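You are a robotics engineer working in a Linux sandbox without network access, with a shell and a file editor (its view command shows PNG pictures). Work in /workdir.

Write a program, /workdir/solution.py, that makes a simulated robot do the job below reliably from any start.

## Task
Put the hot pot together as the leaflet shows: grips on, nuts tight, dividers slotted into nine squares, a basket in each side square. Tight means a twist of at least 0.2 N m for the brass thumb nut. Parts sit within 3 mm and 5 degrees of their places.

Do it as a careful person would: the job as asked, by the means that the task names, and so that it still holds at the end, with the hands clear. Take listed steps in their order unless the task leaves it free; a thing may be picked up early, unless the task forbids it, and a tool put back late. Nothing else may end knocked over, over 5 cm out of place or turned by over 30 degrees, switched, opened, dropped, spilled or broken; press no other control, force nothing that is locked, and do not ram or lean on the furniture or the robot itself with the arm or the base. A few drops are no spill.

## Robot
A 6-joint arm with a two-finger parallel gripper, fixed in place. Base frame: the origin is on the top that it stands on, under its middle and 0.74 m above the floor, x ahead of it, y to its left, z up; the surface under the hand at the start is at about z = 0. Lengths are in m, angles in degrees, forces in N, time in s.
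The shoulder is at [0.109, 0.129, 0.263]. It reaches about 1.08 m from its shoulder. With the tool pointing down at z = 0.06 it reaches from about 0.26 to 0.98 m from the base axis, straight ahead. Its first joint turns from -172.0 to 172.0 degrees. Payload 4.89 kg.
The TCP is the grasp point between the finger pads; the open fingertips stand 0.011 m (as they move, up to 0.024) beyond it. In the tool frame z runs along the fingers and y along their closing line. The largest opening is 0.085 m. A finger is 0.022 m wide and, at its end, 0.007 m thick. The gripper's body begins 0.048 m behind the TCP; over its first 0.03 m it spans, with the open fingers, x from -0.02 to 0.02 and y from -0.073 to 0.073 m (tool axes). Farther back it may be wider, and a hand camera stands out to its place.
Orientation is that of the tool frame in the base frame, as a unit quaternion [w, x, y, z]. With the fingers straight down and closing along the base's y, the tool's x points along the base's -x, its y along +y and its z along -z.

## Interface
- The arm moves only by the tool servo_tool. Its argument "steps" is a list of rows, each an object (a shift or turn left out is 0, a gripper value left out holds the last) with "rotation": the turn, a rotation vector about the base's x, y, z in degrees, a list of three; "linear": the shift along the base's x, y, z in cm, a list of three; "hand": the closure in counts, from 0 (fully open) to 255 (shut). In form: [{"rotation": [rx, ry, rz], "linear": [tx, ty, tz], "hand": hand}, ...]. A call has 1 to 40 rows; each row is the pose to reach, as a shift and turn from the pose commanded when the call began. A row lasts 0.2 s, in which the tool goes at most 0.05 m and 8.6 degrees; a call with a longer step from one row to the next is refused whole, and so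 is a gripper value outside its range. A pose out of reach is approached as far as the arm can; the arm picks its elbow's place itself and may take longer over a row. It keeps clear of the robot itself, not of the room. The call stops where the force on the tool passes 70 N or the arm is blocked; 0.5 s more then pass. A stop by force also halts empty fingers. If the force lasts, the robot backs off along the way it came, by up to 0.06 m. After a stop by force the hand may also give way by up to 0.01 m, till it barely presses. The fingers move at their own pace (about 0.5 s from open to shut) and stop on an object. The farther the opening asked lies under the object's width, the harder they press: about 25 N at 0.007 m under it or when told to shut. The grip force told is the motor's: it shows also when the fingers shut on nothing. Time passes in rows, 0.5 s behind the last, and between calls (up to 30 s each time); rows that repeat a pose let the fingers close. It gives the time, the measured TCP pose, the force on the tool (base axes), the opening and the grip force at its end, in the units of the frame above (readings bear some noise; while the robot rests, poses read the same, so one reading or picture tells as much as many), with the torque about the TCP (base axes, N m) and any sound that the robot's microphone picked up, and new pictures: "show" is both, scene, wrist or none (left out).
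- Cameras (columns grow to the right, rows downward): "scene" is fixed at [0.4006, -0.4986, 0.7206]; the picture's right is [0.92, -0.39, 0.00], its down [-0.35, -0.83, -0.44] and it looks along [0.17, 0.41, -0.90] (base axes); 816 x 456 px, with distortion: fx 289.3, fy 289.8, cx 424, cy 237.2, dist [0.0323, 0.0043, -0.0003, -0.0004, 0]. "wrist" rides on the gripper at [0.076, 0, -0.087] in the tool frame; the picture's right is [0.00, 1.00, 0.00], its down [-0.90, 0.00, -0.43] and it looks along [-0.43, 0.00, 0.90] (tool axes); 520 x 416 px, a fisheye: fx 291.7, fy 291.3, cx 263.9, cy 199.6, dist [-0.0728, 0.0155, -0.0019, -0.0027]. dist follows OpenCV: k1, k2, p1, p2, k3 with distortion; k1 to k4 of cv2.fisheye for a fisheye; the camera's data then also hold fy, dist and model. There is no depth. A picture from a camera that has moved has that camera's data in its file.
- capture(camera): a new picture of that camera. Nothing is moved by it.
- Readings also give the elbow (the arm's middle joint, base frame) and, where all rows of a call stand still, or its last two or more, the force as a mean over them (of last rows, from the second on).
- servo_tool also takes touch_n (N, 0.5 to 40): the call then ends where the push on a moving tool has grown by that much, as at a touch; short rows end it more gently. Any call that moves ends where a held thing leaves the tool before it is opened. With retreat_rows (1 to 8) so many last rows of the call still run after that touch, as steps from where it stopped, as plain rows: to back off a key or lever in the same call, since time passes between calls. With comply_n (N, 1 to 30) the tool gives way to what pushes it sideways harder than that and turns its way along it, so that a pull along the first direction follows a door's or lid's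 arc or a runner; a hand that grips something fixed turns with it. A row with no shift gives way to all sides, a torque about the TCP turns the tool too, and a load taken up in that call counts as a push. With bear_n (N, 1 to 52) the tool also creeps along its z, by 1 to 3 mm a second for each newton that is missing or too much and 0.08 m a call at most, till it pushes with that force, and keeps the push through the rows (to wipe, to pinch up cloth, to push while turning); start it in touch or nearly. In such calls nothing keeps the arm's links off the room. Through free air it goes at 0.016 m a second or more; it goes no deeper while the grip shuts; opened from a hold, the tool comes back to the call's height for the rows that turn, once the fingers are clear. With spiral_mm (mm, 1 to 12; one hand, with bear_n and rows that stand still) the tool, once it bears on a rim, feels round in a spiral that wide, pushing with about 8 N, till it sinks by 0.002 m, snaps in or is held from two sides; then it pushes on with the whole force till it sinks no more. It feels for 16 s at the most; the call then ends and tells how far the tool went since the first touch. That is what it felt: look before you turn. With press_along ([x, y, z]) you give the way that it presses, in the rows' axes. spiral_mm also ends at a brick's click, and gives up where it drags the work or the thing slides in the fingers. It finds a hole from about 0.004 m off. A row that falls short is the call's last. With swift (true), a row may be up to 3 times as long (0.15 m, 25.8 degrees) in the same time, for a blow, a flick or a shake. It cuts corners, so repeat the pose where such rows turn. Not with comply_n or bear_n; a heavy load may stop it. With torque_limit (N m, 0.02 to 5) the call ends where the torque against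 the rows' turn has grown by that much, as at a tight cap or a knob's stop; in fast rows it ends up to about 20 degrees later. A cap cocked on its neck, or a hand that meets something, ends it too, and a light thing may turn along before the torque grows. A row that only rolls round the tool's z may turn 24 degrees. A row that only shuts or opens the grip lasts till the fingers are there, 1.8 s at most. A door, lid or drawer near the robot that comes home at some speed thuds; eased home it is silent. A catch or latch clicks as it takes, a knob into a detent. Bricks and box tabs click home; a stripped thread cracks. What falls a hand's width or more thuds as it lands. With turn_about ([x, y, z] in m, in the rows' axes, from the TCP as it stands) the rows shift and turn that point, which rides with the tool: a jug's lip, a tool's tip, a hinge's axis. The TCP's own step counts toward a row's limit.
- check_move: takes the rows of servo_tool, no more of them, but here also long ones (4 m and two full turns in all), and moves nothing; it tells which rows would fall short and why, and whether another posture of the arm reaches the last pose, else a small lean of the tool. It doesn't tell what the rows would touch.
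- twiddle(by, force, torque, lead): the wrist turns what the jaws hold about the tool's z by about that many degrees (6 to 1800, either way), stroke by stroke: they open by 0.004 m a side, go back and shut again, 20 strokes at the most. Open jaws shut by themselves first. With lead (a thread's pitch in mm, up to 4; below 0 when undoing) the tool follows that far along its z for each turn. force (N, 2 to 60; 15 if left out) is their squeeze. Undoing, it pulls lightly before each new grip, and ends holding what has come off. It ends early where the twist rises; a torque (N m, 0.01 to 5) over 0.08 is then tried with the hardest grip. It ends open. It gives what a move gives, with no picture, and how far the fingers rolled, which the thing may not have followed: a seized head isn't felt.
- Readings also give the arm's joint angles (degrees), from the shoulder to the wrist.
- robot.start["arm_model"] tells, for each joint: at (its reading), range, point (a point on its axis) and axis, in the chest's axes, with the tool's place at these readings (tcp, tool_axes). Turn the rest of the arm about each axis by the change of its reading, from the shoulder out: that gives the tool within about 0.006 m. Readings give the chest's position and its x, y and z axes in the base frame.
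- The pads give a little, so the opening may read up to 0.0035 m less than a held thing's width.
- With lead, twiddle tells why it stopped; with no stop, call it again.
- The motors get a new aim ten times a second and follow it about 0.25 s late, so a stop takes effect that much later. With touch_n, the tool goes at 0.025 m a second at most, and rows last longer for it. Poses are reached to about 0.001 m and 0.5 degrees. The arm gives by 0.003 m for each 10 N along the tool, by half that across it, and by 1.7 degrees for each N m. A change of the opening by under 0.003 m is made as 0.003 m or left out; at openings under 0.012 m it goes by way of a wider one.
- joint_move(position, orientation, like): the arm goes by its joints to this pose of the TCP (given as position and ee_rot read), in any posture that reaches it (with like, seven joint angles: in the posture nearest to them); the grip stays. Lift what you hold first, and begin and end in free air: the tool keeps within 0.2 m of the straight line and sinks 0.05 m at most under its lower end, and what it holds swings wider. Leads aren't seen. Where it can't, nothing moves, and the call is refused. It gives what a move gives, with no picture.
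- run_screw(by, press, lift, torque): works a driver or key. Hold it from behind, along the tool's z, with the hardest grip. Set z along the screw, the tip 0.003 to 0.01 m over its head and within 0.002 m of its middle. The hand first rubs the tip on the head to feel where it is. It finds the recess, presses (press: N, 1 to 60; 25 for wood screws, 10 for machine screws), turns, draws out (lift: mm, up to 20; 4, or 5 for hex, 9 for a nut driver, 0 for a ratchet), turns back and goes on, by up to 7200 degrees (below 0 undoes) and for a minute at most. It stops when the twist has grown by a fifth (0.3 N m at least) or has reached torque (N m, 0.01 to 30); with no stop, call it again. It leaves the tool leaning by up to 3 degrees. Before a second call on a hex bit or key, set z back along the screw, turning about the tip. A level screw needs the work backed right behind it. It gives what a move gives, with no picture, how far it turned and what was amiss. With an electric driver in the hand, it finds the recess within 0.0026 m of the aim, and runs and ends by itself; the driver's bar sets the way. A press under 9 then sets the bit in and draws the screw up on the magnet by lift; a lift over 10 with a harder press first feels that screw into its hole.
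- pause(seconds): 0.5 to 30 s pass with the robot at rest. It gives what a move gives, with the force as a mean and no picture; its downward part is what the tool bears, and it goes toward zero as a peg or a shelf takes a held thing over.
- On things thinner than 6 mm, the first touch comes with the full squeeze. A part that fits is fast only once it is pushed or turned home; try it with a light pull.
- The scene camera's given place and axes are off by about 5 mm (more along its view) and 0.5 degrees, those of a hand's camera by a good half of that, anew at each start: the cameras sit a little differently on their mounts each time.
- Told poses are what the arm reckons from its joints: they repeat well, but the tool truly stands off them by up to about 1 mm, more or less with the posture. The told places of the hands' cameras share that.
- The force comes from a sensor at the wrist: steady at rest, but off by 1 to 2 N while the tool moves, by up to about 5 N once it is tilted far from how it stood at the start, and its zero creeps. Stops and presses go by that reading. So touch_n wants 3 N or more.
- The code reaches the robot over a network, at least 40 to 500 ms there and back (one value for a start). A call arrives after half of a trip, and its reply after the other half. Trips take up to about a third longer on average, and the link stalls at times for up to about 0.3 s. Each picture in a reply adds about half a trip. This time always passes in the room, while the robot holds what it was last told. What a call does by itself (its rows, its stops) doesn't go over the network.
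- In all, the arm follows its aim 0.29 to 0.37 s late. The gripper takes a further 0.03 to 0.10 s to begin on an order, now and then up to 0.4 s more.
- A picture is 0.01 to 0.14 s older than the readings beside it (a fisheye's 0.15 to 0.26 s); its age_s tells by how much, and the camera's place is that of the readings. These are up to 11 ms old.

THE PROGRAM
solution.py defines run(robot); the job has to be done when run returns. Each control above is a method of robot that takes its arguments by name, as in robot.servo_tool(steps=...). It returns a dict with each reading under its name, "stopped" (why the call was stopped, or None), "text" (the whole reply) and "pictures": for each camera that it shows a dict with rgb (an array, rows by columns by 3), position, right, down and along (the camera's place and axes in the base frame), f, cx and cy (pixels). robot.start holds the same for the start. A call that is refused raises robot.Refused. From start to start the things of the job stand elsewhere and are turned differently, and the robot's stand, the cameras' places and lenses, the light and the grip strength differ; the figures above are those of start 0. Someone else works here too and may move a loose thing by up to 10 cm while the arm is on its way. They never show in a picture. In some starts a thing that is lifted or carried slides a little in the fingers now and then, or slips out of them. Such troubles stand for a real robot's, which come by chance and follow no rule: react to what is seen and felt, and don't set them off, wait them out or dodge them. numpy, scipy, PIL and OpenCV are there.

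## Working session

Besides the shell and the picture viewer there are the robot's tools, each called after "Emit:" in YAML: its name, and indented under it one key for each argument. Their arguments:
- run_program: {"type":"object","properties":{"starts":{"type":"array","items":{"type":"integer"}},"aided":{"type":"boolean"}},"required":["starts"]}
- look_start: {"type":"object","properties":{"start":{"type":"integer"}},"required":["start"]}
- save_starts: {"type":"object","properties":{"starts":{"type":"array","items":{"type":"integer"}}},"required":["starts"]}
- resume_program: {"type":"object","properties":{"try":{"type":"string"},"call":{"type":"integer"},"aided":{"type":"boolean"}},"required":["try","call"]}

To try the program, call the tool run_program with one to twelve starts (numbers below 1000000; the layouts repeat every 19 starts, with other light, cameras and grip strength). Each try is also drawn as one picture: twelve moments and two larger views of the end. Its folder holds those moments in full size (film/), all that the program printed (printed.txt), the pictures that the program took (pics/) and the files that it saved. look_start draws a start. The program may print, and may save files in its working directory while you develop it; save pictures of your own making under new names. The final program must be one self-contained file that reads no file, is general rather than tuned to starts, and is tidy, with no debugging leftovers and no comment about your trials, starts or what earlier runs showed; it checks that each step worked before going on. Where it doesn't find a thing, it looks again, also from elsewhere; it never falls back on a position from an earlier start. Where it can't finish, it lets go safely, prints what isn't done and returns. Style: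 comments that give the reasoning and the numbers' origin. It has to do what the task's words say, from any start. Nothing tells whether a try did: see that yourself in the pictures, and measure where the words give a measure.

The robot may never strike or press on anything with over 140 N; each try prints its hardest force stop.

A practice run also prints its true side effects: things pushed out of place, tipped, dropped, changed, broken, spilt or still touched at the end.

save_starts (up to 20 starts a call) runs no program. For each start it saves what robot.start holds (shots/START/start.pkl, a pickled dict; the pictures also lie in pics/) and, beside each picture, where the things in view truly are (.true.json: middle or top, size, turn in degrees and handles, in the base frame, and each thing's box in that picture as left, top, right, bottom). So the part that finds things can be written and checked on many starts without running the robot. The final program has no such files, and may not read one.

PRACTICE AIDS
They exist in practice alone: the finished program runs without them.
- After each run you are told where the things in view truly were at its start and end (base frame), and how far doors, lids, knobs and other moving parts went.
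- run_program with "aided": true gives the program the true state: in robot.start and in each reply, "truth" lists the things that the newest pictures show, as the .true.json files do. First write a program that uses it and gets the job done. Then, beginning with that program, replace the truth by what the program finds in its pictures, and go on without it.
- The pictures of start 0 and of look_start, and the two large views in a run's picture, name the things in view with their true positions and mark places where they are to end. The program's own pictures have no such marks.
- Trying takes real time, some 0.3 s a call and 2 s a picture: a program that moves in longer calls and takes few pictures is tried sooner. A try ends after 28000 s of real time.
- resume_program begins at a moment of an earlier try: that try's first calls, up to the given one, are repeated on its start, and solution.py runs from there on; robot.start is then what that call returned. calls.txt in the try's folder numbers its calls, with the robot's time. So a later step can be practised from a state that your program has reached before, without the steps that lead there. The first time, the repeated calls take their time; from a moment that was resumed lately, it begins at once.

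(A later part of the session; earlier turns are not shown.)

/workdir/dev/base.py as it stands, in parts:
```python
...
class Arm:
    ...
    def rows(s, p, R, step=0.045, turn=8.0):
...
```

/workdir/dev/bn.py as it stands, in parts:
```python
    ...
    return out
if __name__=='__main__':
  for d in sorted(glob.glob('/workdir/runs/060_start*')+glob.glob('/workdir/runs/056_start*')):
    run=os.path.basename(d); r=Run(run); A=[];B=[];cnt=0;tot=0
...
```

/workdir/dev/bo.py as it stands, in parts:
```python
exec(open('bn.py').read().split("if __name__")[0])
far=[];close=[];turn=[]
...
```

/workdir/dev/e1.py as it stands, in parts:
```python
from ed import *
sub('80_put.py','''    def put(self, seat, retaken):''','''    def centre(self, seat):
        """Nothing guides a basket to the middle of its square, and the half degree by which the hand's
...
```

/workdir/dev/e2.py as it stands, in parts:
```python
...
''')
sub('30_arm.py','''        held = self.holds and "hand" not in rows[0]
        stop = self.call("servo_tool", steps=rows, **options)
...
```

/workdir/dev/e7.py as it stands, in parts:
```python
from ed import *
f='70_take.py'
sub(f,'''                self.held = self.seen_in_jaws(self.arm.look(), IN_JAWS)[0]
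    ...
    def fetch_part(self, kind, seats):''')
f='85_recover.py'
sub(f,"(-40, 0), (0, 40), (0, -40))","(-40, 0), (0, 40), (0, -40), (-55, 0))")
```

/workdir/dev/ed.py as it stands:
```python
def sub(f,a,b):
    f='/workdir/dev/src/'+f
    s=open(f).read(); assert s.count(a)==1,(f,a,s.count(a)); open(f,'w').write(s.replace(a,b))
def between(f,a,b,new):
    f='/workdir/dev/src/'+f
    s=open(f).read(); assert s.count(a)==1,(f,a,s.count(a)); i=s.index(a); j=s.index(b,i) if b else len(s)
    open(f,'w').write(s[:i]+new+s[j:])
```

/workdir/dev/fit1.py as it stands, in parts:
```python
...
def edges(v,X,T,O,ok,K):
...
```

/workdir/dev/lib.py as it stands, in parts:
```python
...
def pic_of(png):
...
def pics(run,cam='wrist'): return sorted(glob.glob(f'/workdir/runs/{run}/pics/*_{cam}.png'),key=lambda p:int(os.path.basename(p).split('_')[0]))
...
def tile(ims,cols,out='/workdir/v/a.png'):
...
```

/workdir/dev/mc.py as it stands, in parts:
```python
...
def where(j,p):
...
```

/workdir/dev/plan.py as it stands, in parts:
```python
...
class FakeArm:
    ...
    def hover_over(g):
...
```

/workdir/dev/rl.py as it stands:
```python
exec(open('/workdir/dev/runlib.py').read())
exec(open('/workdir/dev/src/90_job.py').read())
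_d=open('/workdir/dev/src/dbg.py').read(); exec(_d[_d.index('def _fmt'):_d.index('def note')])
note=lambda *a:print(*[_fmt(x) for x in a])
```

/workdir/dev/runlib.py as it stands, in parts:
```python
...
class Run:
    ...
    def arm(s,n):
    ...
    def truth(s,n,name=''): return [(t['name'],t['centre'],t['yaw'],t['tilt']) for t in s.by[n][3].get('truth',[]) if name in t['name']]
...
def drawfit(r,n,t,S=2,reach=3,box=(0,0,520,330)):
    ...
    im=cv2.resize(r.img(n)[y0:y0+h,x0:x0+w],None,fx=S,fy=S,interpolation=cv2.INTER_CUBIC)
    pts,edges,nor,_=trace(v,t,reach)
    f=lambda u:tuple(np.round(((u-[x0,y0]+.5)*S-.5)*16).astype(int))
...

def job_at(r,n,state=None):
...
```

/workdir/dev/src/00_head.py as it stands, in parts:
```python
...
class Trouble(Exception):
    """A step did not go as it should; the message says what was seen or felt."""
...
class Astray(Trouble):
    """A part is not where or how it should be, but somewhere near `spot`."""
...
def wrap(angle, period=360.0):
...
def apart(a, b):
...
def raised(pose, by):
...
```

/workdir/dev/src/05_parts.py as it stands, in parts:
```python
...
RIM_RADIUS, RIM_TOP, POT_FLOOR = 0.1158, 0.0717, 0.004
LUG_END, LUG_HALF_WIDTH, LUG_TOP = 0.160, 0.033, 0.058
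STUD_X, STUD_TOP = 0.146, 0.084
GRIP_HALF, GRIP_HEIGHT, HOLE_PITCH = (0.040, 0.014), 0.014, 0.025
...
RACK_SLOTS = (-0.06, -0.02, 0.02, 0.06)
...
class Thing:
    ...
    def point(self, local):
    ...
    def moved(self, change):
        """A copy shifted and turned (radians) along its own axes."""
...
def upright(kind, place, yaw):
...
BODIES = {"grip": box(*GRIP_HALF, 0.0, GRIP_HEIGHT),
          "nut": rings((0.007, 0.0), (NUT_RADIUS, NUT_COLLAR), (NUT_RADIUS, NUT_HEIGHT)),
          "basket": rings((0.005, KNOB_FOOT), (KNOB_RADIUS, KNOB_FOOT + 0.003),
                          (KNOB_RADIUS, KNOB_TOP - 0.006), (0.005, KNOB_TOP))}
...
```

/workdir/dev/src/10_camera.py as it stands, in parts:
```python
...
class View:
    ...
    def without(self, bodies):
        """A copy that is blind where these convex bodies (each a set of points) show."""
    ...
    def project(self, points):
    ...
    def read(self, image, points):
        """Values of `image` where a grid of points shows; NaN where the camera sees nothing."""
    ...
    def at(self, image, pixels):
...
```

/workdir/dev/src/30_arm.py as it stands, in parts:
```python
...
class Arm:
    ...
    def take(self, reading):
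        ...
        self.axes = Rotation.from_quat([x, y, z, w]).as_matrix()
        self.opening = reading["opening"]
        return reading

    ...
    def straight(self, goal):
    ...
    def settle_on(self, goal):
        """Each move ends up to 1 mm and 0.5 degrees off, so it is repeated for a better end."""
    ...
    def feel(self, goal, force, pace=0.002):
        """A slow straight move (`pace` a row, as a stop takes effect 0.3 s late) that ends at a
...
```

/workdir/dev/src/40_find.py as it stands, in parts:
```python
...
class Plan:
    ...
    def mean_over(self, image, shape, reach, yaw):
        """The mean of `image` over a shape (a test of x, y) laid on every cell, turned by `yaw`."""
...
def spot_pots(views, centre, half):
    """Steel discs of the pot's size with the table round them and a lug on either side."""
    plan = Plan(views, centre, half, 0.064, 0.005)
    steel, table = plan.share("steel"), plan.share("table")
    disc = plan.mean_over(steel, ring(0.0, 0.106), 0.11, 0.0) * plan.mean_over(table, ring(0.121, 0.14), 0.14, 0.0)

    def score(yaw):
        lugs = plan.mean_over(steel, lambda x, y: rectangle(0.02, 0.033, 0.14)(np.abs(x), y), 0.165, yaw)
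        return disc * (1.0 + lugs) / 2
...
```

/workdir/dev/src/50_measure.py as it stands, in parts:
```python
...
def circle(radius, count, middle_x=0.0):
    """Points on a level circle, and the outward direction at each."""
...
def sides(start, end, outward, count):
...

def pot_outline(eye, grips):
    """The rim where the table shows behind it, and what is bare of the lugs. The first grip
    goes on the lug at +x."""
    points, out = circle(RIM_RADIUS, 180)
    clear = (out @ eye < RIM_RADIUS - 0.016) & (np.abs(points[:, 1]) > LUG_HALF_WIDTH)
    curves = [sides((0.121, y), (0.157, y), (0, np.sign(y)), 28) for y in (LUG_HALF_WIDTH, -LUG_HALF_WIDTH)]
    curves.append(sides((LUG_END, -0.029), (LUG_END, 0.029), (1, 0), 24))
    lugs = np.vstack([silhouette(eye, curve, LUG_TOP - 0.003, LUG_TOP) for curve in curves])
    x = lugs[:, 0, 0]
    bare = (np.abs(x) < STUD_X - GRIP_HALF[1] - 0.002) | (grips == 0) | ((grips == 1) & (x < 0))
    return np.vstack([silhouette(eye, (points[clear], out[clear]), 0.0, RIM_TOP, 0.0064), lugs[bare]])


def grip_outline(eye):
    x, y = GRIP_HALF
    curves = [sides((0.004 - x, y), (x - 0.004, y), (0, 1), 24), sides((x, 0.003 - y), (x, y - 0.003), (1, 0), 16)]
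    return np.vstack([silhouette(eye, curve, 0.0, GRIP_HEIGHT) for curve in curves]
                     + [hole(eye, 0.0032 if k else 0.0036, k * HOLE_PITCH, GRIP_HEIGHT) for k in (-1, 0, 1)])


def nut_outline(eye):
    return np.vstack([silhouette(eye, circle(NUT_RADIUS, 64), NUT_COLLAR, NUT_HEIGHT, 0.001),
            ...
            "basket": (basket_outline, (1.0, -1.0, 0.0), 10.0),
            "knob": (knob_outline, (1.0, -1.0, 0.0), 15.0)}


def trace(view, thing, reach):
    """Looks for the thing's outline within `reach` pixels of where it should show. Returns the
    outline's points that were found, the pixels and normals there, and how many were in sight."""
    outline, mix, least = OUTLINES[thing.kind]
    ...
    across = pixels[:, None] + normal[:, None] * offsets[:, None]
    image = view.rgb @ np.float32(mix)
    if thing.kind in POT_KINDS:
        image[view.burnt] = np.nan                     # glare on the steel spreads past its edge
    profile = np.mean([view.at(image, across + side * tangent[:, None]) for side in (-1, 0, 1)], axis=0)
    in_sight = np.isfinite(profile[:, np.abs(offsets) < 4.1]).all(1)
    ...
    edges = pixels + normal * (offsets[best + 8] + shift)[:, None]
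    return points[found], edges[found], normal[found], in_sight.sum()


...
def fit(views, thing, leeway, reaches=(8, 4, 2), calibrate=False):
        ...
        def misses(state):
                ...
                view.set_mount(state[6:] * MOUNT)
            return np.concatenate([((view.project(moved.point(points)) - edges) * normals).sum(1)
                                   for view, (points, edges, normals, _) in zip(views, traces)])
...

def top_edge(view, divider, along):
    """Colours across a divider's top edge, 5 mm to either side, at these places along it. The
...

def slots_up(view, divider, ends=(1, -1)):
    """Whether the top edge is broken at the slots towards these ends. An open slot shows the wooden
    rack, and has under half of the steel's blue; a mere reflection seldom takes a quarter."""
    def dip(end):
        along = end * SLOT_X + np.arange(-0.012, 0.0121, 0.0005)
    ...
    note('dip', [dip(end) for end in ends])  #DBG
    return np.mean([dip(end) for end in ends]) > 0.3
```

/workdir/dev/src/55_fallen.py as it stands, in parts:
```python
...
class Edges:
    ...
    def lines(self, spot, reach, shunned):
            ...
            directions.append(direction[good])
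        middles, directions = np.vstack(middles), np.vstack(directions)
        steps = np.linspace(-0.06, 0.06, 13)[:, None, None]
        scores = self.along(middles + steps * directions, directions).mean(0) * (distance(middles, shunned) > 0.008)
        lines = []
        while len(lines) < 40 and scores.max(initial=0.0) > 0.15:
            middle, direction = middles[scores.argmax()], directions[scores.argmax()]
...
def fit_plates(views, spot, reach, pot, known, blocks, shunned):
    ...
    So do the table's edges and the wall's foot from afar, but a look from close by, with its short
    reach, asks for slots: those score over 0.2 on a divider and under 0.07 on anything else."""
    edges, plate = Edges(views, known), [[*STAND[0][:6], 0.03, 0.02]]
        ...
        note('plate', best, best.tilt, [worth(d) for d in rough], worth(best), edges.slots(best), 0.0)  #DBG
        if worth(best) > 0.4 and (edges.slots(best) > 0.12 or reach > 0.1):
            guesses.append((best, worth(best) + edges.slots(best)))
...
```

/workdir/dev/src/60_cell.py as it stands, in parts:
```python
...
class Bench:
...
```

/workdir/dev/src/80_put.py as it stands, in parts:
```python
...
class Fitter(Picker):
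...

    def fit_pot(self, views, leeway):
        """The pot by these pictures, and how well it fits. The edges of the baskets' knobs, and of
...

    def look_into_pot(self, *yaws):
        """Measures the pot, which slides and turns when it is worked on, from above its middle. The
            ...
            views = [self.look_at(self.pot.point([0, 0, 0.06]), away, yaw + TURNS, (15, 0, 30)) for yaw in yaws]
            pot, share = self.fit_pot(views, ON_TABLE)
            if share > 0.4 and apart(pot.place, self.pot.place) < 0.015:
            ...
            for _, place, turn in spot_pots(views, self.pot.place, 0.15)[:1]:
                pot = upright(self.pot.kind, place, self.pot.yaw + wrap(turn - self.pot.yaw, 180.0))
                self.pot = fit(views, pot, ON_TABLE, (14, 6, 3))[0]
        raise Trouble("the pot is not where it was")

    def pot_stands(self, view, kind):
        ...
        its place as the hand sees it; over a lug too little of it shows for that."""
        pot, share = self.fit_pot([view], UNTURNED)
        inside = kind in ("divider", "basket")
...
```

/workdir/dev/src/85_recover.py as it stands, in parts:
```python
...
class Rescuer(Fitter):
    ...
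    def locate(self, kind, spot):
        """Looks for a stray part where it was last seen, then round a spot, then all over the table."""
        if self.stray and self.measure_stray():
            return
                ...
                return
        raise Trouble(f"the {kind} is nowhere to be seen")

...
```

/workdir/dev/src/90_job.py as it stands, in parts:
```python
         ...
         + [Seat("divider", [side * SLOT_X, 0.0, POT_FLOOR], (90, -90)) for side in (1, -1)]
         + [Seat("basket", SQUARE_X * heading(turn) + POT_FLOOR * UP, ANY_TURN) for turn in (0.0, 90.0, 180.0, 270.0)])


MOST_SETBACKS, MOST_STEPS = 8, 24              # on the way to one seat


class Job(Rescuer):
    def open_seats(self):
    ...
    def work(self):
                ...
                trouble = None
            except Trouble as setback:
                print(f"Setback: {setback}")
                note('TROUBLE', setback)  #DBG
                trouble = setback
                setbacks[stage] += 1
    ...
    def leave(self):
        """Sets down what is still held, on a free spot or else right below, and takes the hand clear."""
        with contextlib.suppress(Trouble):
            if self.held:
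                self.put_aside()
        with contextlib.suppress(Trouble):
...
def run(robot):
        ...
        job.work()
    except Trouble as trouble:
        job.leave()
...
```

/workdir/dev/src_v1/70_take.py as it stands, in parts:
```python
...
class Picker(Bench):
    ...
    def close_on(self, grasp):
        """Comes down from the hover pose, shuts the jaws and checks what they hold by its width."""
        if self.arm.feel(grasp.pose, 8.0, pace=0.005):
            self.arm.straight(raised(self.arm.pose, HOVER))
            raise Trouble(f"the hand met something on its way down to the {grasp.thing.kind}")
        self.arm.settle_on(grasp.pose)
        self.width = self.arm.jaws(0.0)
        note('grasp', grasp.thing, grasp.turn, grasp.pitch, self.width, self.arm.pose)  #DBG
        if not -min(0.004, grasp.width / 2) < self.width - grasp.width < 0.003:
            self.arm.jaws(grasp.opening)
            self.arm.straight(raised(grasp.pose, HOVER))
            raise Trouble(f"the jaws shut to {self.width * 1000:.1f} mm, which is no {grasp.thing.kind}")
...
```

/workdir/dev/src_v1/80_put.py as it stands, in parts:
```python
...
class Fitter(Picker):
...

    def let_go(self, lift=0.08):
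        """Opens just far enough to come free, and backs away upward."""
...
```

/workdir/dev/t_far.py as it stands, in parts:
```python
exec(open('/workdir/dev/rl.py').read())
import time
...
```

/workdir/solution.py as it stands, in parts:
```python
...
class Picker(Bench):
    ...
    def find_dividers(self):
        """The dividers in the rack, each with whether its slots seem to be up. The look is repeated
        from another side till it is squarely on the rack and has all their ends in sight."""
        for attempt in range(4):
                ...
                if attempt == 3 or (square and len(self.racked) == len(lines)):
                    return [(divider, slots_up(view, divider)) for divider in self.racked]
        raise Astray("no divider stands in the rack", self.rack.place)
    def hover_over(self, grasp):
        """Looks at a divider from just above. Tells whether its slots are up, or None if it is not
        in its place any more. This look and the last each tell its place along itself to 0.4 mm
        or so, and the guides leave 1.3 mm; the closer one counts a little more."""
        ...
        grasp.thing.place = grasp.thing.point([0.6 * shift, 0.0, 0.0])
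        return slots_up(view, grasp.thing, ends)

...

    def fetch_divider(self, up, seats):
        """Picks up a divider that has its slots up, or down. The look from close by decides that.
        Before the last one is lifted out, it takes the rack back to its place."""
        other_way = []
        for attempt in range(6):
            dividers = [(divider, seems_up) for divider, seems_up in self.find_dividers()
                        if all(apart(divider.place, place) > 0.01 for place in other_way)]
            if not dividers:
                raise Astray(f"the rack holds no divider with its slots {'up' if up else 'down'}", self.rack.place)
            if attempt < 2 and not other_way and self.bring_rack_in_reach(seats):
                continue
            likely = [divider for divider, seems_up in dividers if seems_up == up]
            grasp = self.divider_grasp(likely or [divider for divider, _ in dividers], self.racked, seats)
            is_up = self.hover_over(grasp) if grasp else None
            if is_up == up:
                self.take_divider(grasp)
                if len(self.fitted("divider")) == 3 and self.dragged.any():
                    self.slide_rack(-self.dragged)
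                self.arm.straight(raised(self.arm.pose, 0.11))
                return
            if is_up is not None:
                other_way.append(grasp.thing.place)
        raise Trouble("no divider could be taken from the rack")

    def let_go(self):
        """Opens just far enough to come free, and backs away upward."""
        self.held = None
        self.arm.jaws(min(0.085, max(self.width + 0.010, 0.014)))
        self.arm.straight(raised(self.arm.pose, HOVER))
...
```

```bash
cd /workdir/dev; cp -r src src_v2; python3 - <<'E'
exec(open('ed.py').read())
between('50_measure.py','def pot_outline(eye, grips):','def grip_outline(eye):','''def pot_outline(eye, grips):
    """The rim where the table shows behind it, what is bare of the lugs, and the ends of the grips
    on them. The first grip goes on the lug at +x."""
    def covered(rows):
        x = rows[:, 0, 0]
        return (np.abs(x) > STUD_X - GRIP_HALF[1] - 0.002) & np.where(x > 0, grips > 0, grips > 1)

    def flanks(start, end, half_width, count):
        return [sides((start, y), (end, y), (0, np.sign(y)), count) for y in (half_width, -half_width)]

    points, out = circle(RIM_RADIUS, 180)
    clear = (out @ eye < RIM_RADIUS - 0.016) & (np.abs(points[:, 1]) > LUG_HALF_WIDTH)
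    rim = silhouette(eye, (points[clear], out[clear]), 0.0, RIM_TOP, 0.0064)
    curves = [*flanks(0.121, 0.157, LUG_HALF_WIDTH, 28), sides((LUG_END, -0.029), (LUG_END, 0.029), (1, 0), 24)]
    lugs = np.vstack([silhouette(eye, curve, LUG_TOP - 0.003, LUG_TOP) for curve in curves])
    ends = np.vstack([silhouette(eye, curve, LUG_TOP, LUG_TOP + GRIP_HEIGHT)
                      for curve in flanks(STUD_X - 0.01, STUD_X + 0.01, GRIP_HALF[0], 6)])
    return np.vstack([rim, lugs[~covered(lugs)], ends[covered(ends)]])


''')
sub('50_measure.py','''    outline's points that were found, the pixels and normals there, and how many were in sight."""''',
'''    outline's points that were found, with their pixels, normals and weights, and how many were in sight."""''')
sub('50_measure.py','''    image = view.rgb @ np.float32(mix)
    if thing.kind in POT_KINDS:
        image[view.burnt] = np.nan                     # glare on the steel spreads past its edge
''','''    image = view.rgb @ np.float32(mix)
''')
sub('50_measure.py','''    return points[found], edges[found], normal[found], in_sight.sum()
''','''    # Glare on the pot's steel may spread past its edge, so such an edge counts only half.
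    burnt = (view.at(view.burnt, across) > 0).any(1) & (thing.kind in POT_KINDS)
    return Trace(points[found], edges[found], normal[found], 1.0 - 0.5 * burnt[found], in_sight.sum())
''')
sub('50_measure.py','''def trace(view, thing, reach):''','''Trace = collections.namedtuple("Trace", "points edges normals weights in_sight")


def trace(view, thing, reach):''')
sub('50_measure.py','''            "knob": (knob_outline, (1.0, -1.0, 0.0), 15.0)}


Trace''','''            "knob": (knob_outline, (1.0, -1.0, 0.0), 15.0)}

Trace''')
between('50_measure.py','''            return np.concatenate([((view.project(moved.point(points))''','''def top_edge(''','''            return np.concatenate([((view.project(moved.point(t.points)) - t.edges) * t.normals).sum(1)
                                   for view, t in zip(views, traces)])

        # The misses are taken as linear, or else a round outline that shows a little too small or too
        # large would turn the thing. Edges are good to half a pixel; those far off are someone else's.
        start, miss, soft = state, misses(state), max(0.5, reach / 5)
        slopes = np.column_stack([misses(start + step) - miss for step in 1e-4 * np.eye(len(state))]) / 1e-4
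        weights = np.concatenate([t.weights for t in traces])
        state = least_squares(lambda x: np.append(weights * softened((miss + slopes @ (x - start)) / soft), x),
                              start, max_nfev=25).x
        share = (np.abs(misses(state)) < 1.0).sum() / max(20, sum(t.in_sight for t in traces))
    return thing.moved(state * scale), share, (state * scale)[6:]


''')
E
sed -i 's/pts,edges,nor,_=trace(v,t,reach)/pts,edges,nor=trace(v,t,reach)[:3]/' runlib.py; cat lib.py | head -20; sed -n '/^def fit(/,/^def top_edge/p' src/50_measure.py
```

```text
import glob,json,pickle,os,re,time,sys
for f in sorted(glob.glob('/workdir/dev/src/[0-8][0-9]_*.py')): exec(compile(open(f).read(),f,'exec'))
np.set_printoptions(precision=4,suppress=True,linewidth=200)
def pic_of(png):
    d=json.load(open(png[:-4]+'.json')); d['rgb']=cv2.imread(png)[:,:,::-1].copy(); return d
def view_of(png,opening=0.085,mount=np.zeros(6)): return View(pic_of(png),opening,mount)
def pics(run,cam='wrist'): return sorted(glob.glob(f'/workdir/runs/{run}/pics/*_{cam}.png'),key=lambda p:int(os.path.basename(p).split('_')[0]))
def truth(start):
    out={}
    for f in glob.glob(f'/workdir/shots/{start%19}/pics/*.true.json'):
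        for t in json.load(open(f))['things']:
            l=out.setdefault(t['name'],[])
            if not any(np.hypot(t['centre'][0]-u[0],t['centre'][1]-u[1])<0.01 for u in l): l.append([*t['centre'],t['yaw'],t['tilt']])
    return out
def tile(ims,cols,out='/workdir/v/a.png'):
    H=max(i.shape[0] for i in ims);W=max(i.shape[1] for i in ims)
    ims=[cv2.copyMakeBorder(np.ascontiguousarray(i if i.ndim==3 else np.dstack([i]*3)).astype(np.uint8),0,H-i.shape[0]+2,0,W-i.shape[1]+2,0) for i in ims]
    while len(ims)%cols: ims.append(ims[0]*0)
    cv2.imwrite(out,np.vstack([np.hstack(ims[i:i+cols]) for i in range(0,len(ims),cols)]))
def fit(views, thing, leeway, reaches=(8, 4, 2), calibrate=False):
    """Moves a thing, and with `calibrate` also the camera's mount, till its outline lies on the
    edges in the pictures. Returns the thing, the share of the outline that then lies within a
    pixel of an edge, and the mount."""
    scale = np.concatenate([leeway, MOUNT]) if calibrate else leeway
    state = np.zeros(len(scale))
    for reach in reaches:
        traces = [trace(view, thing.moved(state * scale), reach) for view in views]

        def misses(state):
            moved = thing.moved(state * scale)
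            for view in views if calibrate else ():
                view.set_mount(state[6:] * MOUNT)
            return np.concatenate([((view.project(moved.point(t.points)) - t.edges) * t.normals).sum(1)
                                   for view, t in zip(views, traces)])

        # The misses are taken as linear, or else a round outline that shows a little too small or too
        # large would turn the thing. Edges are good to half a pixel; those far off are someone else's.
        start, miss, soft = state, misses(state), max(0.5, reach / 5)
        slopes = np.column_stack([misses(start + step) - miss for step in 1e-4 * np.eye(len(state))]) / 1e-4
        weights = np.concatenate([t.weights for t in traces])
        state = least_squares(lambda x: np.append(weights * softened((miss + slopes @ (x - start)) / soft), x),
                              start, max_nfev=25).x
        share = (np.abs(misses(state)) < 1.0).sum() / max(20, sum(t.in_sight for t in traces))
    return thing.moved(state * scale), share, (state * scale)[6:]


def top_edge(view, divider, along):
```

```bash
cd /workdir/dev; cat > replay.py <<'E'
# replays a recorded run through the old code and runs the new fit beside the old one
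import sys,glob,pickle,json,os,cv2,numpy as np
def load(d):
    g={'__name__':'x','note':lambda *a:None}
    for f in sorted(glob.glob(f'/workdir/dev/{d}/[0-9][0-9]_*.py')): exec(compile(open(f).read(),f,'exec'),g)
    return g
exec(open('/workdir/dev/rl.py').read())
def replay(run,upto=10**9):
    old,new=load('src_v2'),load('src'); r=Run(run); out=[]
    class Done(BaseException): pass
    class Fake:
        start=r.by[1][3]; n=0
        class Refused(Exception): pass
        def __getattr__(s,name):
            def f(**kw):
                s.n+=1
                if s.n not in r.by or s.n>upto: raise Done
                c=r.by[s.n]
                if c[1]!=name or ('show' in kw)!=('show' in c[2]): print('diverged',run,s.n); raise Done
                d=dict(c[3]); 
                if d.get('pictures'): d['pictures']={cam:pic_of(r.png[s.n] if cam=='wrist' else pics(r.run,'scene')[-1]) for cam in d['pictures']}
                return d
            return f
    robot=Fake(); ofit=old['fit']
    def both(views,thing,leeway,reaches=(8,4,2),calibrate=False):
        import copy
        b=new['fit']([copy.copy(v) for v in views],new['Thing'](thing.kind,thing.place,thing.axes),leeway,reaches,calibrate)
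        a=ofit(views,thing,leeway,reaches,calibrate)
        out.append((robot.n,thing.kind,len(views),leeway,*[(x[0].place,x[0].yaw,x[1],x[2]) for x in (a,b)]))
        return a
    old['fit']=both; old['print']=lambda *a:None
    try: old['run'](robot)
    except Done: pass
    return out
if __name__=='__main__':
    for s in sys.argv[1:]:
        pickle.dump(replay('060_start'+s,{'96':540,'97':235}.get(s,10**9)),open(f'/tmp/rp{s}.pkl','wb'))
E
export OMP_NUM_THREADS=1; (timeout 560 python3 replay.py 96 91 93 95 97 99 > /tmp/o1 2>&1 &  timeout 560 python3 replay.py 102 92 94 98 100 101 > /tmp/o2 2>&1; wait); cat /tmp/o1 /tmp/o2; ls /tmp/rp*.pkl
```

```text
/tmp/rp100.pkl
/tmp/rp101.pkl
/tmp/rp102.pkl
/tmp/rp91.pkl
/tmp/rp92.pkl
/tmp/rp93.pkl
/tmp/rp94.pkl
/tmp/rp95.pkl
/tmp/rp96.pkl
/tmp/rp97.pkl
/tmp/rp98.pkl
/tmp/rp99.pkl
```

```bash
cd /workdir/dev; cat > rpa.py <<'E'
import pickle,glob,numpy as np,collections
np.set_printoptions(precision=2,suppress=True,linewidth=200)
D=collections.defaultdict(list)
for f in sorted(glob.glob('/tmp/rp*.pkl')):
    s=f[7:-4]; R=pickle.load(open(f,'rb'))
    for n,kind,nv,lee,a,b in R:
        if s=='96' and n>290: continue
        dy=0 if kind in('nut','basket','knob') else (b[1]-a[1]+180)%360-180
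        D[(kind,nv if nv<3 else 9)].append((np.linalg.norm(b[0]-a[0])*1e3,abs(dy),b[2]-a[2],s,n,a[2]))
    two=[(a,b) for n,kind,nv,lee,a,b in R if kind=='pot with two grips' and nv==2][2:]
    if len(two)>3:
        st=lambda i:np.array([np.std(np.diff([t[i][0][0] for t in two]))*1e3,np.std(np.diff([t[i][0][1] for t in two]))*1e3,np.std(np.diff([t[i][1] for t in two]))])
        print(s,len(R),'step noise old',st(0),'new',st(1),'mean new-old yaw %.2f'%np.mean([b[1]-a[1] for a,b in two]))
    c=[(a[3],b[3]) for n,kind,nv,lee,a,b in R if nv>2]
    if c: print('    mount diff',(c[0][1]-c[0][0])[:3]*1e3,np.degrees((c[0][1]-c[0][0])[3:]))
for k,v in sorted(D.items()):
    a=np.array([x[:3] for x in v]); w=max(v); 
    print(k,len(v),'dpos',np.percentile(a[:,0],[50,90,100]),'dyaw',np.percentile(a[:,1],[50,90,100]),'dshare',np.percentile(a[:,2],[0,50,100]),w[3:5],round(w[5],2))
E
python3 rpa.py; python3 - <<'E'
import pickle,numpy as np
np.set_printoptions(precision=1,suppress=True)
for n,kind,nv,lee,a,b in pickle.load(open('/tmp/rp96.pkl','rb')):
    if kind.startswith('pot') and n<300: print(n,nv,a[0][:2]*1e3,round(a[1],2),round(a[2],2),'|',b[0][:2]*1e3,round(b[1],2),round(b[2],2))
E
```

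```text
100 72 step noise old [0.14 0.14 0.05] new [0.14 0.12 0.03] mean new-old yaw 0.02
    mount diff [-0.04 -0.08 -0.03] [-0.01  0.01 -0.  ]
101 72 step noise old [0.1  0.13 0.08] new [0.1  0.13 0.07] mean new-old yaw -0.08
    mount diff [-0.   -0.01  0.  ] [-0.  0.  0.]
102 64 step noise old [0.08 0.11 0.06] new [0.08 0.11 0.04] mean new-old yaw -0.02
    mount diff [ 0.01 -0.06 -0.  ] [-0.01 -0.    0.  ]
91 75 step noise old [0.21 0.14 0.14] new [0.21 0.14 0.14] mean new-old yaw -0.03
    mount diff [-0. -0. -0.] [-0.  0. -0.]
92 68 step noise old [0.15 0.26 0.09] new [0.14 0.25 0.1 ] mean new-old yaw 0.07
    mount diff [-0.02 -0.   -0.01] [0. 0. 0.]
93 67 step noise old [  0.2    0.16 179.96] new [  0.19   0.16 179.97] mean new-old yaw -0.01
    mount diff [0. 0. 0.] [ 0. -0. -0.]
94 66 step noise old [0.16 0.11 0.05] new [0.16 0.12 0.04] mean new-old yaw -0.00
    mount diff [-0.04 -0.02  0.01] [-0.  0.  0.]
95 64 step noise old [0.15 0.11 0.05] new [0.14 0.11 0.02] mean new-old yaw -0.02
    mount diff [ 0. -0. -0.] [ 0. -0. -0.]
    mount diff [-0.19 -0.26  0.14] [-0.03  0.02  0.03]
    mount diff [0.03 0.01 0.01] [ 0. -0. -0.]
98 64 step noise old [0.11 0.14 0.08] new [0.12 0.15 0.04] mean new-old yaw -0.02
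    mount diff [-0.08 -0.01  0.01] [-0.    0.01  0.01]
99 67 step noise old [0.08 0.14 0.07] new [0.09 0.14 0.07] mean new-old yaw 0.09
    mount diff [-0.02  0.01  0.  ] [ 0.  0. -0.]
('basket', 1) 83 dpos [0.   0.01 0.08] dyaw [0. 0. 0.] dshare [-0.01  0.    0.03] ('99', 447) 0.84
('grip', 1) 125 dpos [0.   0.01 0.05] dyaw [0.   0.   0.02] dshare [-0.01  0.    0.01] ('91', 75) 0.95
('knob', 1) 81 dpos [0.01 0.08 0.41] dyaw [0. 0. 0.] dshare [-0.19  0.    0.03] ('92', 441) 0.92
('nut', 1) 54 dpos [0.03 0.76 1.49] dyaw [0. 0. 0.] dshare [-0.22  0.    0.1 ] ('93', 95) 0.84
('pot', 1) 19 dpos [0.   0.08 0.22] dyaw [0.   0.07 0.15] dshare [-0.22  0.    0.14] ('96', 89) 0.71
('pot', 2) 16 dpos [0.   0.04 0.13] dyaw [0.   0.02 0.05] dshare [-0.11  0.    0.  ] ('96', 31) 0.83
('pot', 9) 12 dpos [0.01 0.01 0.1 ] dyaw [0.   0.01 0.01] dshare [-0.03  0.    0.01] ('96', 25) 0.84
('pot with one grip', 1) 12 dpos [0.   0.02 0.06] dyaw [0.   0.06 0.09] dshare [-0.    0.    0.01] ('96', 120) 0.98
('pot with one grip', 2) 12 dpos [0.02 0.07 0.07] dyaw [0.02 0.05 0.06] dshare [-0.02  0.    0.05] ('100', 195) 0.98
('pot with two grips', 1) 201 dpos [0.05 0.19 1.14] dyaw [0.06 0.21 0.57] dshare [-0.34  0.    0.3 ] ('94', 146) 0.0
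('pot with two grips', 2) 124 dpos [0.03 0.07 0.27] dyaw [0.03 0.09 0.17] dshare [-0.22 -0.01  0.03] ('96', 176) 0.72
25 10 [ 338.9 -552.3] 77.78 0.84 | [ 339.  -552.4] 77.78 0.81
31 2 [ 338.9 -552.4] 77.79 0.83 | [ 339.  -552.4] 77.82 0.72
51 1 [ 339.5 -552.2] 78.03 0.67 | [ 339.4 -552.1] 77.97 0.82
75 2 [ 339.2 -552.7] 78.04 0.87 | [ 339.2 -552.6] 77.99 0.86
87 1 [ 339.5 -553.6] 78.04 0.4 | [ 339.5 -553.7] 78.11 0.26
89 1 [ 338.8 -552.5] 77.82 0.71 | [ 339.  -552.4] 77.89 0.52
91 1 [ 339.3 -554.1] 77.82 0.5 | [ 339.3 -554.1] 77.97 0.28
105 2 [ 338.7 -552.4] 77.9 0.78 | [ 338.7 -552.4] 77.94 0.84
120 1 [ 338.4 -552.7] 77.9 0.98 | [ 338.4 -552.7] 77.9 0.98
134 2 [ 339.  -552.2] 77.99 0.88 | [ 338.9 -552.3] 78.08 0.83
149 1 [ 339.  -551.8] 77.99 0.57 | [ 338.9 -551.8] 78.07 0.28
176 2 [ 338.2 -550.6] 78.76 0.72 | [ 338.  -550.7] 78.66 0.69
201 1 [ 337.  -548.3] 78.76 0.25 | [ 337.  -548.1] 78.71 0.55
203 1 [ 337.4 -551.5] 78.76 1.0 | [ 337.5 -551.2] 78.19 0.66
205 1 [ 336.9 -547. ] 78.76 0.2 | [ 337.1 -547.9] 78.72 0.5
237 2 [ 337.8 -551.7] 78.82 0.96 | [ 337.8 -551.6] 78.83 0.74
252 1 [ 338.5 -551.3] 78.93 0.87 | [ 338.6 -551.4] 79.03 0.92
269 2 [ 337.7 -551.3] 78.74 0.91 | [ 337.7 -551.4] 78.9 0.72
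284 1 [ 337.2 -552.2] 78.31 0.96 | [ 337.4 -552.1] 78.73 0.61
293 1 [ 334.8 -548.7] 64.21 0.81 | [ 338.3 -551.4] 78.93 0.68
295 1 [ 336.9 -552.5] 64.21 0.78 | [ 337.2 -552.4] 64.21 0.5
```

```bash
cd /workdir/dev; python3 - <<'E'
exec(open('ed.py').read())
sub('50_measure.py','''    # Glare on the pot's steel may spread past its edge, so such an edge counts only half.
    burnt = (view.at(view.burnt, across) > 0).any(1) & (thing.kind in POT_KINDS)
''','''    # Glare on the pot's steel may spread past its edge or drown it, so there an edge counts only half.
    burnt = (view.at(view.burnt, across) > 0).any(1) & (thing.kind in POT_KINDS)
    in_sight &= found | ~burnt
''')
E
python3 - <<'E'
exec(open('rl.py').read())
np.set_printoptions(precision=2,suppress=True)
rows=[]
for f in sorted(glob.glob('/tmp/rp*.pkl')):
    s=int(f[7:-4]); T=truth(s); nuts=[t for k in T if 'nut' in k for t in T[k]]
    for n,kind,nv,lee,a,b in pickle.load(open(f,'rb')):
        if kind=='nut' and lee[5]>0.1:
            t=min(nuts,key=lambda t:apart(t,a[0]))
            print(s,n,'old',(a[0][:2]-t[:2])*1e3,round(a[2],2),'new',(b[0][:2]-t[:2])*1e3,round(b[2],2),'diff %.2f'%(apart(a[0],b[0])*1e3))
E
```

```text
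100 229 old [0.55 1.27] 0.6 new [0.8  0.13] 0.64 diff 1.17
100 274 old [0.96 0.82] 0.91 new [0.9  0.24] 0.69 diff 0.58
101 139 old [0.65 0.25] 0.8 new [0.59 0.24] 0.81 diff 0.06
101 185 old [ 0.35 -0.71] 0.85 new [ 0.29 -0.81] 0.95 diff 0.11
101 261 old [507.79 653.08] 0.81 new [507.7 653.1] 0.78 diff 0.10
102 96 old [0.33 0.93] 0.79 new [0.07 0.82] 0.74 diff 0.29
102 142 old [0.24 0.71] 0.9 new [0.29 0.72] 0.88 diff 0.05Traceback (most recent call last):
  File "<stdin>", line 8, in <module>
ValueError: min() iterable argument is empty
```

```bash
cd /workdir/dev; python3 - <<'E'
exec(open('rl.py').read())
ims=[]
for s,n in (('100',229),('93',95),('100',274)):
    r=Run('060_start'+s)
    for m,kind,nv,lee,a,b in pickle.load(open(f'/tmp/rp{s}.pkl','rb')):
        if m==n and kind=='nut':
            for x in (a,b):
                t=upright('nut',x[0],0.0); u=r.view(n).project(t.middle).astype(int)
                ims.append(drawfit(r,n,t,S=5,box=(u[0]-36,u[1]-36,72,72)))
            print(s,n,a[:3],b[:3])
tile([ims[i] for i in (0,2,4,1,3,5)],3)
E
```

```text
100 229 (array([ 0.7915, -0.5207, -0.    ]), np.float64(83.40363963827923), np.float64(0.6)) (array([ 0.7918, -0.5219, -0.    ]), np.float64(-255.00265427943086), np.float64(0.6375))
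93 95 (array([ 0.3052, -0.8465, -0.    ]), np.float64(52.192486578964775), np.float64(0.8375)) (array([ 0.3048, -0.848 , -0.    ]), np.float64(74.99624667519743), np.float64(0.6125))
100 274 (array([ 0.693 , -0.3372, -0.    ]), np.float64(74.94831281227687), np.float64(0.9125)) (array([ 0.6929, -0.3378, -0.    ]), np.float64(89.99726757478865), np.float64(0.6875))
```

View /workdir/v/a.png

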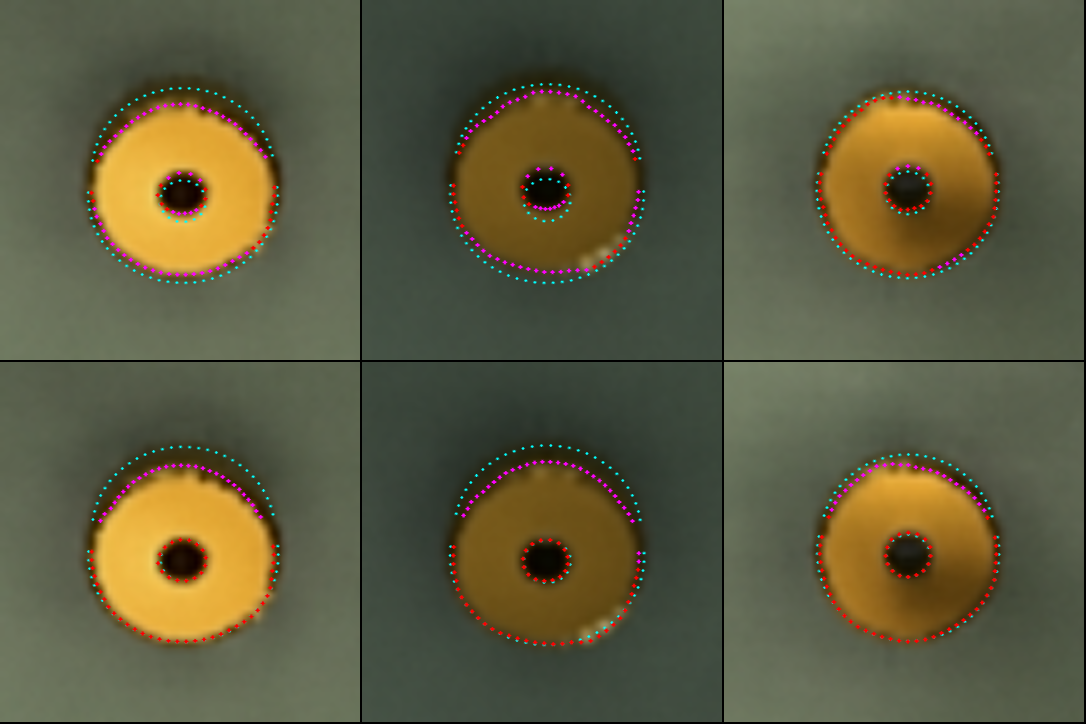

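```bash
cd /workdir/dev; python3 - <<'E'
exec(open('ed.py').read())
# fingers that stand on something
sub('30_arm.py','''        self.opening = reading["opening"]
''','''        self.opening, self.force = reading["opening"], np.array(reading["ft_force"], float)
''')
sub('70_take.py','''        """Comes down from the hover pose, shuts the jaws and checks what they hold by its width."""
        if self.arm.feel(grasp.pose, 8.0, pace=0.005):
            self.arm.straight(raised(self.arm.pose, HOVER))
            raise Astray(f"the hand met something on its way down to the {grasp.thing.kind}", grasp.thing.place)
        self.arm.settle_on(grasp.pose)
''','''        """Comes down from the hover pose, shuts the jaws and checks what they hold by its width.
        Fingers that stand on something would ram it as they shut; free, the force drifts by 2 N."""
        free = self.arm.force
        met = self.arm.feel(grasp.pose, 8.0, pace=0.005)
        if not met:
            self.arm.settle_on(grasp.pose)
        if met or np.linalg.norm(self.arm.force - free) > 4.0:
            self.arm.straight(raised(self.arm.pose, HOVER))
            raise Astray(f"the hand met something on its way down to the {grasp.thing.kind}", grasp.thing.place)
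''')
# the pot
sub('40_find.py','''    """Steel discs of the pot's size with the table round them and a lug on either side."""''',
'''    """Steel discs of the pot's size with the table round them and a lug, or a grip, on either side."""''')
sub('40_find.py','''    steel, table = plan.share("steel"), plan.share("table")
''','''    steel, wood, table = plan.share("steel"), plan.share("wood"), plan.share("table")
''')
sub('40_find.py','lugs = plan.mean_over(steel, lambda','lugs = plan.mean_over(steel + wood, lambda')
between('80_put.py','    def fit_pot(self, views, leeway):','    def look_into_pot','''    def fit_pot(self, views, pot, leeway, reaches=(8, 4, 2)):
        """The pot by these pictures, and how well it fits. The edges of the baskets' knobs, of a stray
        part and of what is held (then there is just one picture) would pass for the pot's own."""
        bodies = [basket.point(BODIES["basket"]) for basket in self.fitted("basket")]
        bodies += [part.skin for part in (self.stray, self.held and self.load(self.held)) if part]
        pot, share, _ = fit([view.without(bodies) for view in views], pot, leeway, reaches)
        note('pot', pot, share, (pot.place - self.pot.place) * 1e3)  #DBG
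        return upright(pot.kind, pot.place * [1, 1, 0], pot.yaw), share

''')
sub('80_put.py','pot, share = self.fit_pot(views, ON_TABLE)','pot, share = self.fit_pot(views, self.pot, ON_TABLE)')
sub('80_put.py','self.fit_pot([view], UNTURNED)','self.fit_pot([view], self.pot, UNTURNED)')
sub('80_put.py','''                pot = upright(self.pot.kind, place, self.pot.yaw + wrap(turn - self.pot.yaw, 180.0))
                self.pot = fit(views, pot, ON_TABLE, (14, 6, 3))[0]
''','''                guess = upright(self.pot.kind, place, self.pot.yaw + wrap(turn - self.pot.yaw, 180.0))
                pot, share = self.fit_pot(views, guess, ON_TABLE, (14, 6, 3))
                if share > 0.4:
                    self.pot = pot
''')
# slots
sub('50_measure.py','''def slots_up(view, divider, ends=(1, -1)):
    """Whether the top edge is broken at the slots towards these ends. An open slot shows the wooden
    rack, and has under half of the steel's blue; a mere reflection seldom takes a quarter."""
''','''OPEN_SLOT = 0.2        # a slot shows the wooden rack and takes 0.3 to 0.7 of the blue, a reflection up to 0.15


def slot_dip(view, divider, ends=(1, -1)):
    """By what share the steel's blue dips where the top edge would have its slots, towards these ends."""
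''')
sub('50_measure.py','return np.mean([dip(end) for end in ends]) > 0.3','return np.mean([dip(end) for end in ends])')
sub('70_take.py','''        """The dividers in the rack, each with whether its slots seem to be up. The look is repeated
        from another side till it is squarely on the rack and has all their ends in sight."""''',
'''        """The dividers in the rack, each with the dip at its slots. The look is repeated from
        another side till it is squarely on the rack and has all their ends in sight."""''')
sub('70_take.py','return [(divider, slots_up(view, divider)) for divider in self.racked]','return {divider: slot_dip(view, divider) for divider in self.racked}')
sub('70_take.py','''Tells whether its slots are up, or None if it is not
        in its place any more.''','''Gives the dip at its slot, or None if it is not
        in its place any more.''')
sub('70_take.py','return slots_up(view, grasp.thing, ends)','return slot_dip(view, grasp.thing, ends)')
between('70_take.py','    def fetch_divider(self, up, seats):','    def let_go','''    def fetch_divider(self, up, seats):
        """Picks up a divider that has its slots up, or down, going by both looks at it. Before the
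        last one is lifted out, it takes the rack back to its place."""
        other_way = []
        for attempt in range(6):
            dips = self.find_dividers()
            left = [divider for divider in dips if all(apart(divider.place, place) > 0.01 for place in other_way)]
            if not left and len(dips) + len(self.fitted("divider")) < len(RACK_SLOTS):
                raise Astray(f"the rack holds no divider with its slots {'up' if up else 'down'}", self.rack.place)
            if not left:
                break
            if attempt < 2 and not other_way and self.bring_rack_in_reach(seats):
                continue
            likely = [divider for divider in left if (dips[divider] > OPEN_SLOT) == up]
            grasp = self.divider_grasp(likely or left, self.racked, seats)
            dip = self.hover_over(grasp) if grasp else None
            if dip is None:
                continue
            if ((dip + dips[grasp.thing]) / 2 > OPEN_SLOT) == up:
                self.take_divider(grasp)
                if len(self.fitted("divider")) == 3 and self.dragged.any():
                    self.slide_rack(-self.dragged)
                self.arm.straight(raised(self.arm.pose, 0.11))
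                return
            other_way.append(grasp.thing.place)
        raise Trouble("no divider could be taken from the rack")

''')
# plates
sub('55_fallen.py','''        middles, directions = np.vstack(middles), np.vstack(directions)
''','''        middles, directions = np.vstack(middles), np.vstack(directions)
        if not len(middles):
            return []
''')
sub('55_fallen.py','scores.max(initial=0.0) > 0.15','scores.max() > 0.15')
sub('55_fallen.py','''    reach, asks for slots: those score over 0.2 on a divider and under 0.07 on anything else."""''',
'''    reach, asks for slots: those score over 0.45 on a divider in the open and up to 0.16 on anything
    else. In the pot and among the other dividers they show less plainly."""''')
sub('55_fallen.py','''        if worth(best) > 0.4 and (edges.slots(best) > 0.12 or reach > 0.1):''',
'''        hemmed_in = any(apart(best.middle, thing.place) < 0.15 for thing in (pot, *known))
        if worth(best) > 0.4 and (edges.slots(best) > (0.12 if hemmed_in else 0.25) or reach > 0.1):''')
sub('85_recover.py','''        """Looks for a stray part where it was last seen, then round a spot, then all over the table."""''',
'''        """Looks for a stray part where it was last seen, then round a spot, then all over the table.
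        If it isn't found, and wasn't lost on the pot, it may stand with the others after all."""''')
sub('85_recover.py','''        raise Trouble(f"the {kind} is nowhere to be seen")''','''        if apart(spot, self.pot.place) > LUG_END:
            self.lost = None
        raise Trouble(f"the {kind} is nowhere to be seen")''')
sub('90_job.py','''MOST_SETBACKS, MOST_STEPS = 8, 24              # on the way to one seat
''','''MOST_SETBACKS, MOST_STEPS = 8, 24              # on the way to one seat
# A picture that shows next to nothing can leave a fit without data; new ones are taken then, too.
SETBACKS = (Trouble, ArithmeticError, LookupError, ValueError)
''')
sub('90_job.py','''for turn in (0.0, 90.0, 180.0, 270.0)])


MOST''','''for turn in (0.0, 90.0, 180.0, 270.0)])

MOST''')
sub('90_job.py','''            except Trouble as setback:
                print(f"Setback: {setback}")
                note('TROUBLE', setback)  #DBG
''','''            except SETBACKS as setback:
                print(f"Setback: {setback}")
                note('TROUBLE', setback, '' if isinstance(setback, Trouble) else __import__('traceback').format_exc())  #DBG
''')
sub('90_job.py','    except Trouble as trouble:','    except SETBACKS as trouble:')
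sub('90_job.py','''        with contextlib.suppress(Trouble):
            if self.held:
                self.put_aside()''','''        with contextlib.suppress(*SETBACKS):
            if self.held:
                self.put_aside()''')
E
grep -n 'slots_up(' src/*.py; ./build.sh; python3 - <<'E'
exec(open('/workdir/dev/rl.py').read())
r=Run('060_start96')
for n in (387,425,460):
    j,part=job_at(r,n); print(n,'pot yaw',j.pot.yaw,_fmt(part),j.misses)
    for yaw in (j.pot.yaw,78.7):
        j.pot=upright(j.pot.kind,j.pot.place,yaw)
        p=j.laid_flat(part); t=time.time()
        rim=j.rim_places(); print('  yaw',round(yaw),'rim places',len(rim),'pinches',len(j.free_pinches(p)), 'plan',_fmt((j.plan_move(p,0) or [0,0])[1]),round(time.time()-t,1))
E
./log.sh 96 'stage|located|pinch|shut|set down' 170 | sed -n '/^\[3[3-9]/,$p' | head -30
```

```text
2690 solution.py
387 pot yaw 60.431937758231356 divider[409.6,-103.8,2.2 yaw -144.97 tilt 0.2,-57.3] 1
stage 2 24 6
  yaw 60 rim places 0 pinches 24 plan [  0.53  -0.07   0.02 240.   -12.    -0.  ] 16.3
stage 1 24 6
  yaw 79 rim places 4 pinches 24 plan [  0.24  -0.59   0.09 108.7  -12.    -0.  ] 15.4
425 pot yaw 59.43820885824485 divider[552.8,-95.1,2.1 yaw -77.46 tilt 0.4,57.3] 0
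stage 2 24 6
  yaw 59 rim places 0 pinches 24 plan [  0.53  -0.08   0.02 180.   -12.    -0.  ] 14.1
stage 1 24 6
  yaw 79 rim places 4 pinches 24 plan [  0.24  -0.58   0.09 -71.3  -12.    -0.  ] 13.4
460 pot yaw 65.23685571226733 divider[527.7,-110.7,2.5 yaw -213.66 tilt -0.3,-57.3] 0
stage 2 24 6
  yaw 65 rim places 0 pinches 24 plan [  0.53  -0.09   0.02 100.   -12.    -0.  ] 14.4
stage 1 24 6
  yaw 79 rim places 4 pinches 24 plan [  0.24  -0.59   0.09 108.7  -12.    -0.  ] 14.6
[335 1057.3] pinch [   0.34   -0.55    0.07 -121.94    0.82  -10.76] 0.002 [ 0.    0.   74.02]
[336 1058.8] shut 0.002 0.0043 26.7 [   0.34   -0.55    0.07 -122.01    0.92  -10.65] (-0.9 0.6 4.8)
[362 1131.9] located divider[397.0,-113.8,8.4 yaw -259.03 tilt 2.4,-57.2] 92.04
[387 1201.3] located divider[409.6,-103.8,2.2 yaw -144.97 tilt 0.2,-57.3] 89.48
[387 1201.3] stage 2 24 7
[398 1236.2] pinch [  0.43  -0.13   0.02  51.84 -12.     0.  ] 0.058 [-10.79  29.    17.84]
[399 1238.6] shut 0.058 0.058 19.1 [  0.43  -0.13   0.02  51.58 -11.6    0.  ] (0.3 -0.2 0.2)
[408 1262.5] set down [   0.53   -0.07    0.02 -119.77  -12.15    0.12] 1.804
[425 1303.8] located divider[552.8,-95.1,2.1 yaw -77.46 tilt 0.4,57.3] 89.56
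[425 1303.8] stage 2 24 6
[435 1334.6] pinch [   0.53   -0.07    0.02 -119.6   -12.      0.  ] 0.058 [-10.79  29.    17.84]
[436 1336.9] shut 0.058 0.058 17.5 [   0.53   -0.07    0.02 -119.8   -12.07    0.44] (-1.3 1.4 0.7)
[444 1356.6] set down [   0.53   -0.08    0.02 -179.64  -12.17   -0.15] 1.904
[460 1393.0] located divider[527.7,-110.7,2.5 yaw -213.66 tilt -0.3,-57.3] 90.43
[460 1393.0] stage 2 24 6
[470 1424.2] pinch [  0.52  -0.08   0.02   0.46 -12.     0.  ] 0.058 [-10.79 -29.    17.84]
[471 1426.5] shut 0.058 0.058 17.5 [  0.52  -0.08   0.02   0.36 -11.71  -0.15] (-0.2 0.6 0.7)
[503 1521.4] located divider[555.0,-75.4,1.9 yaw -25.14 tilt 0.4,57.3] 89.75
[503 1521.4] stage 1 23 4
[513 1551.2] pinch [  0.53  -0.07   0.02 -79.96 -12.     0.  ] 0.058 [-10.79  29.    17.84]
[514 1553.5] shut 0.058 0.058 17.6 [  0.53  -0.07   0.02 -79.95 -11.97  -0.16] (-0.5 1.5 0.7)
[522 1574.2] set down [  0.23  -0.56   0.09 -79.97 -11.82   0.02] -1.196
```

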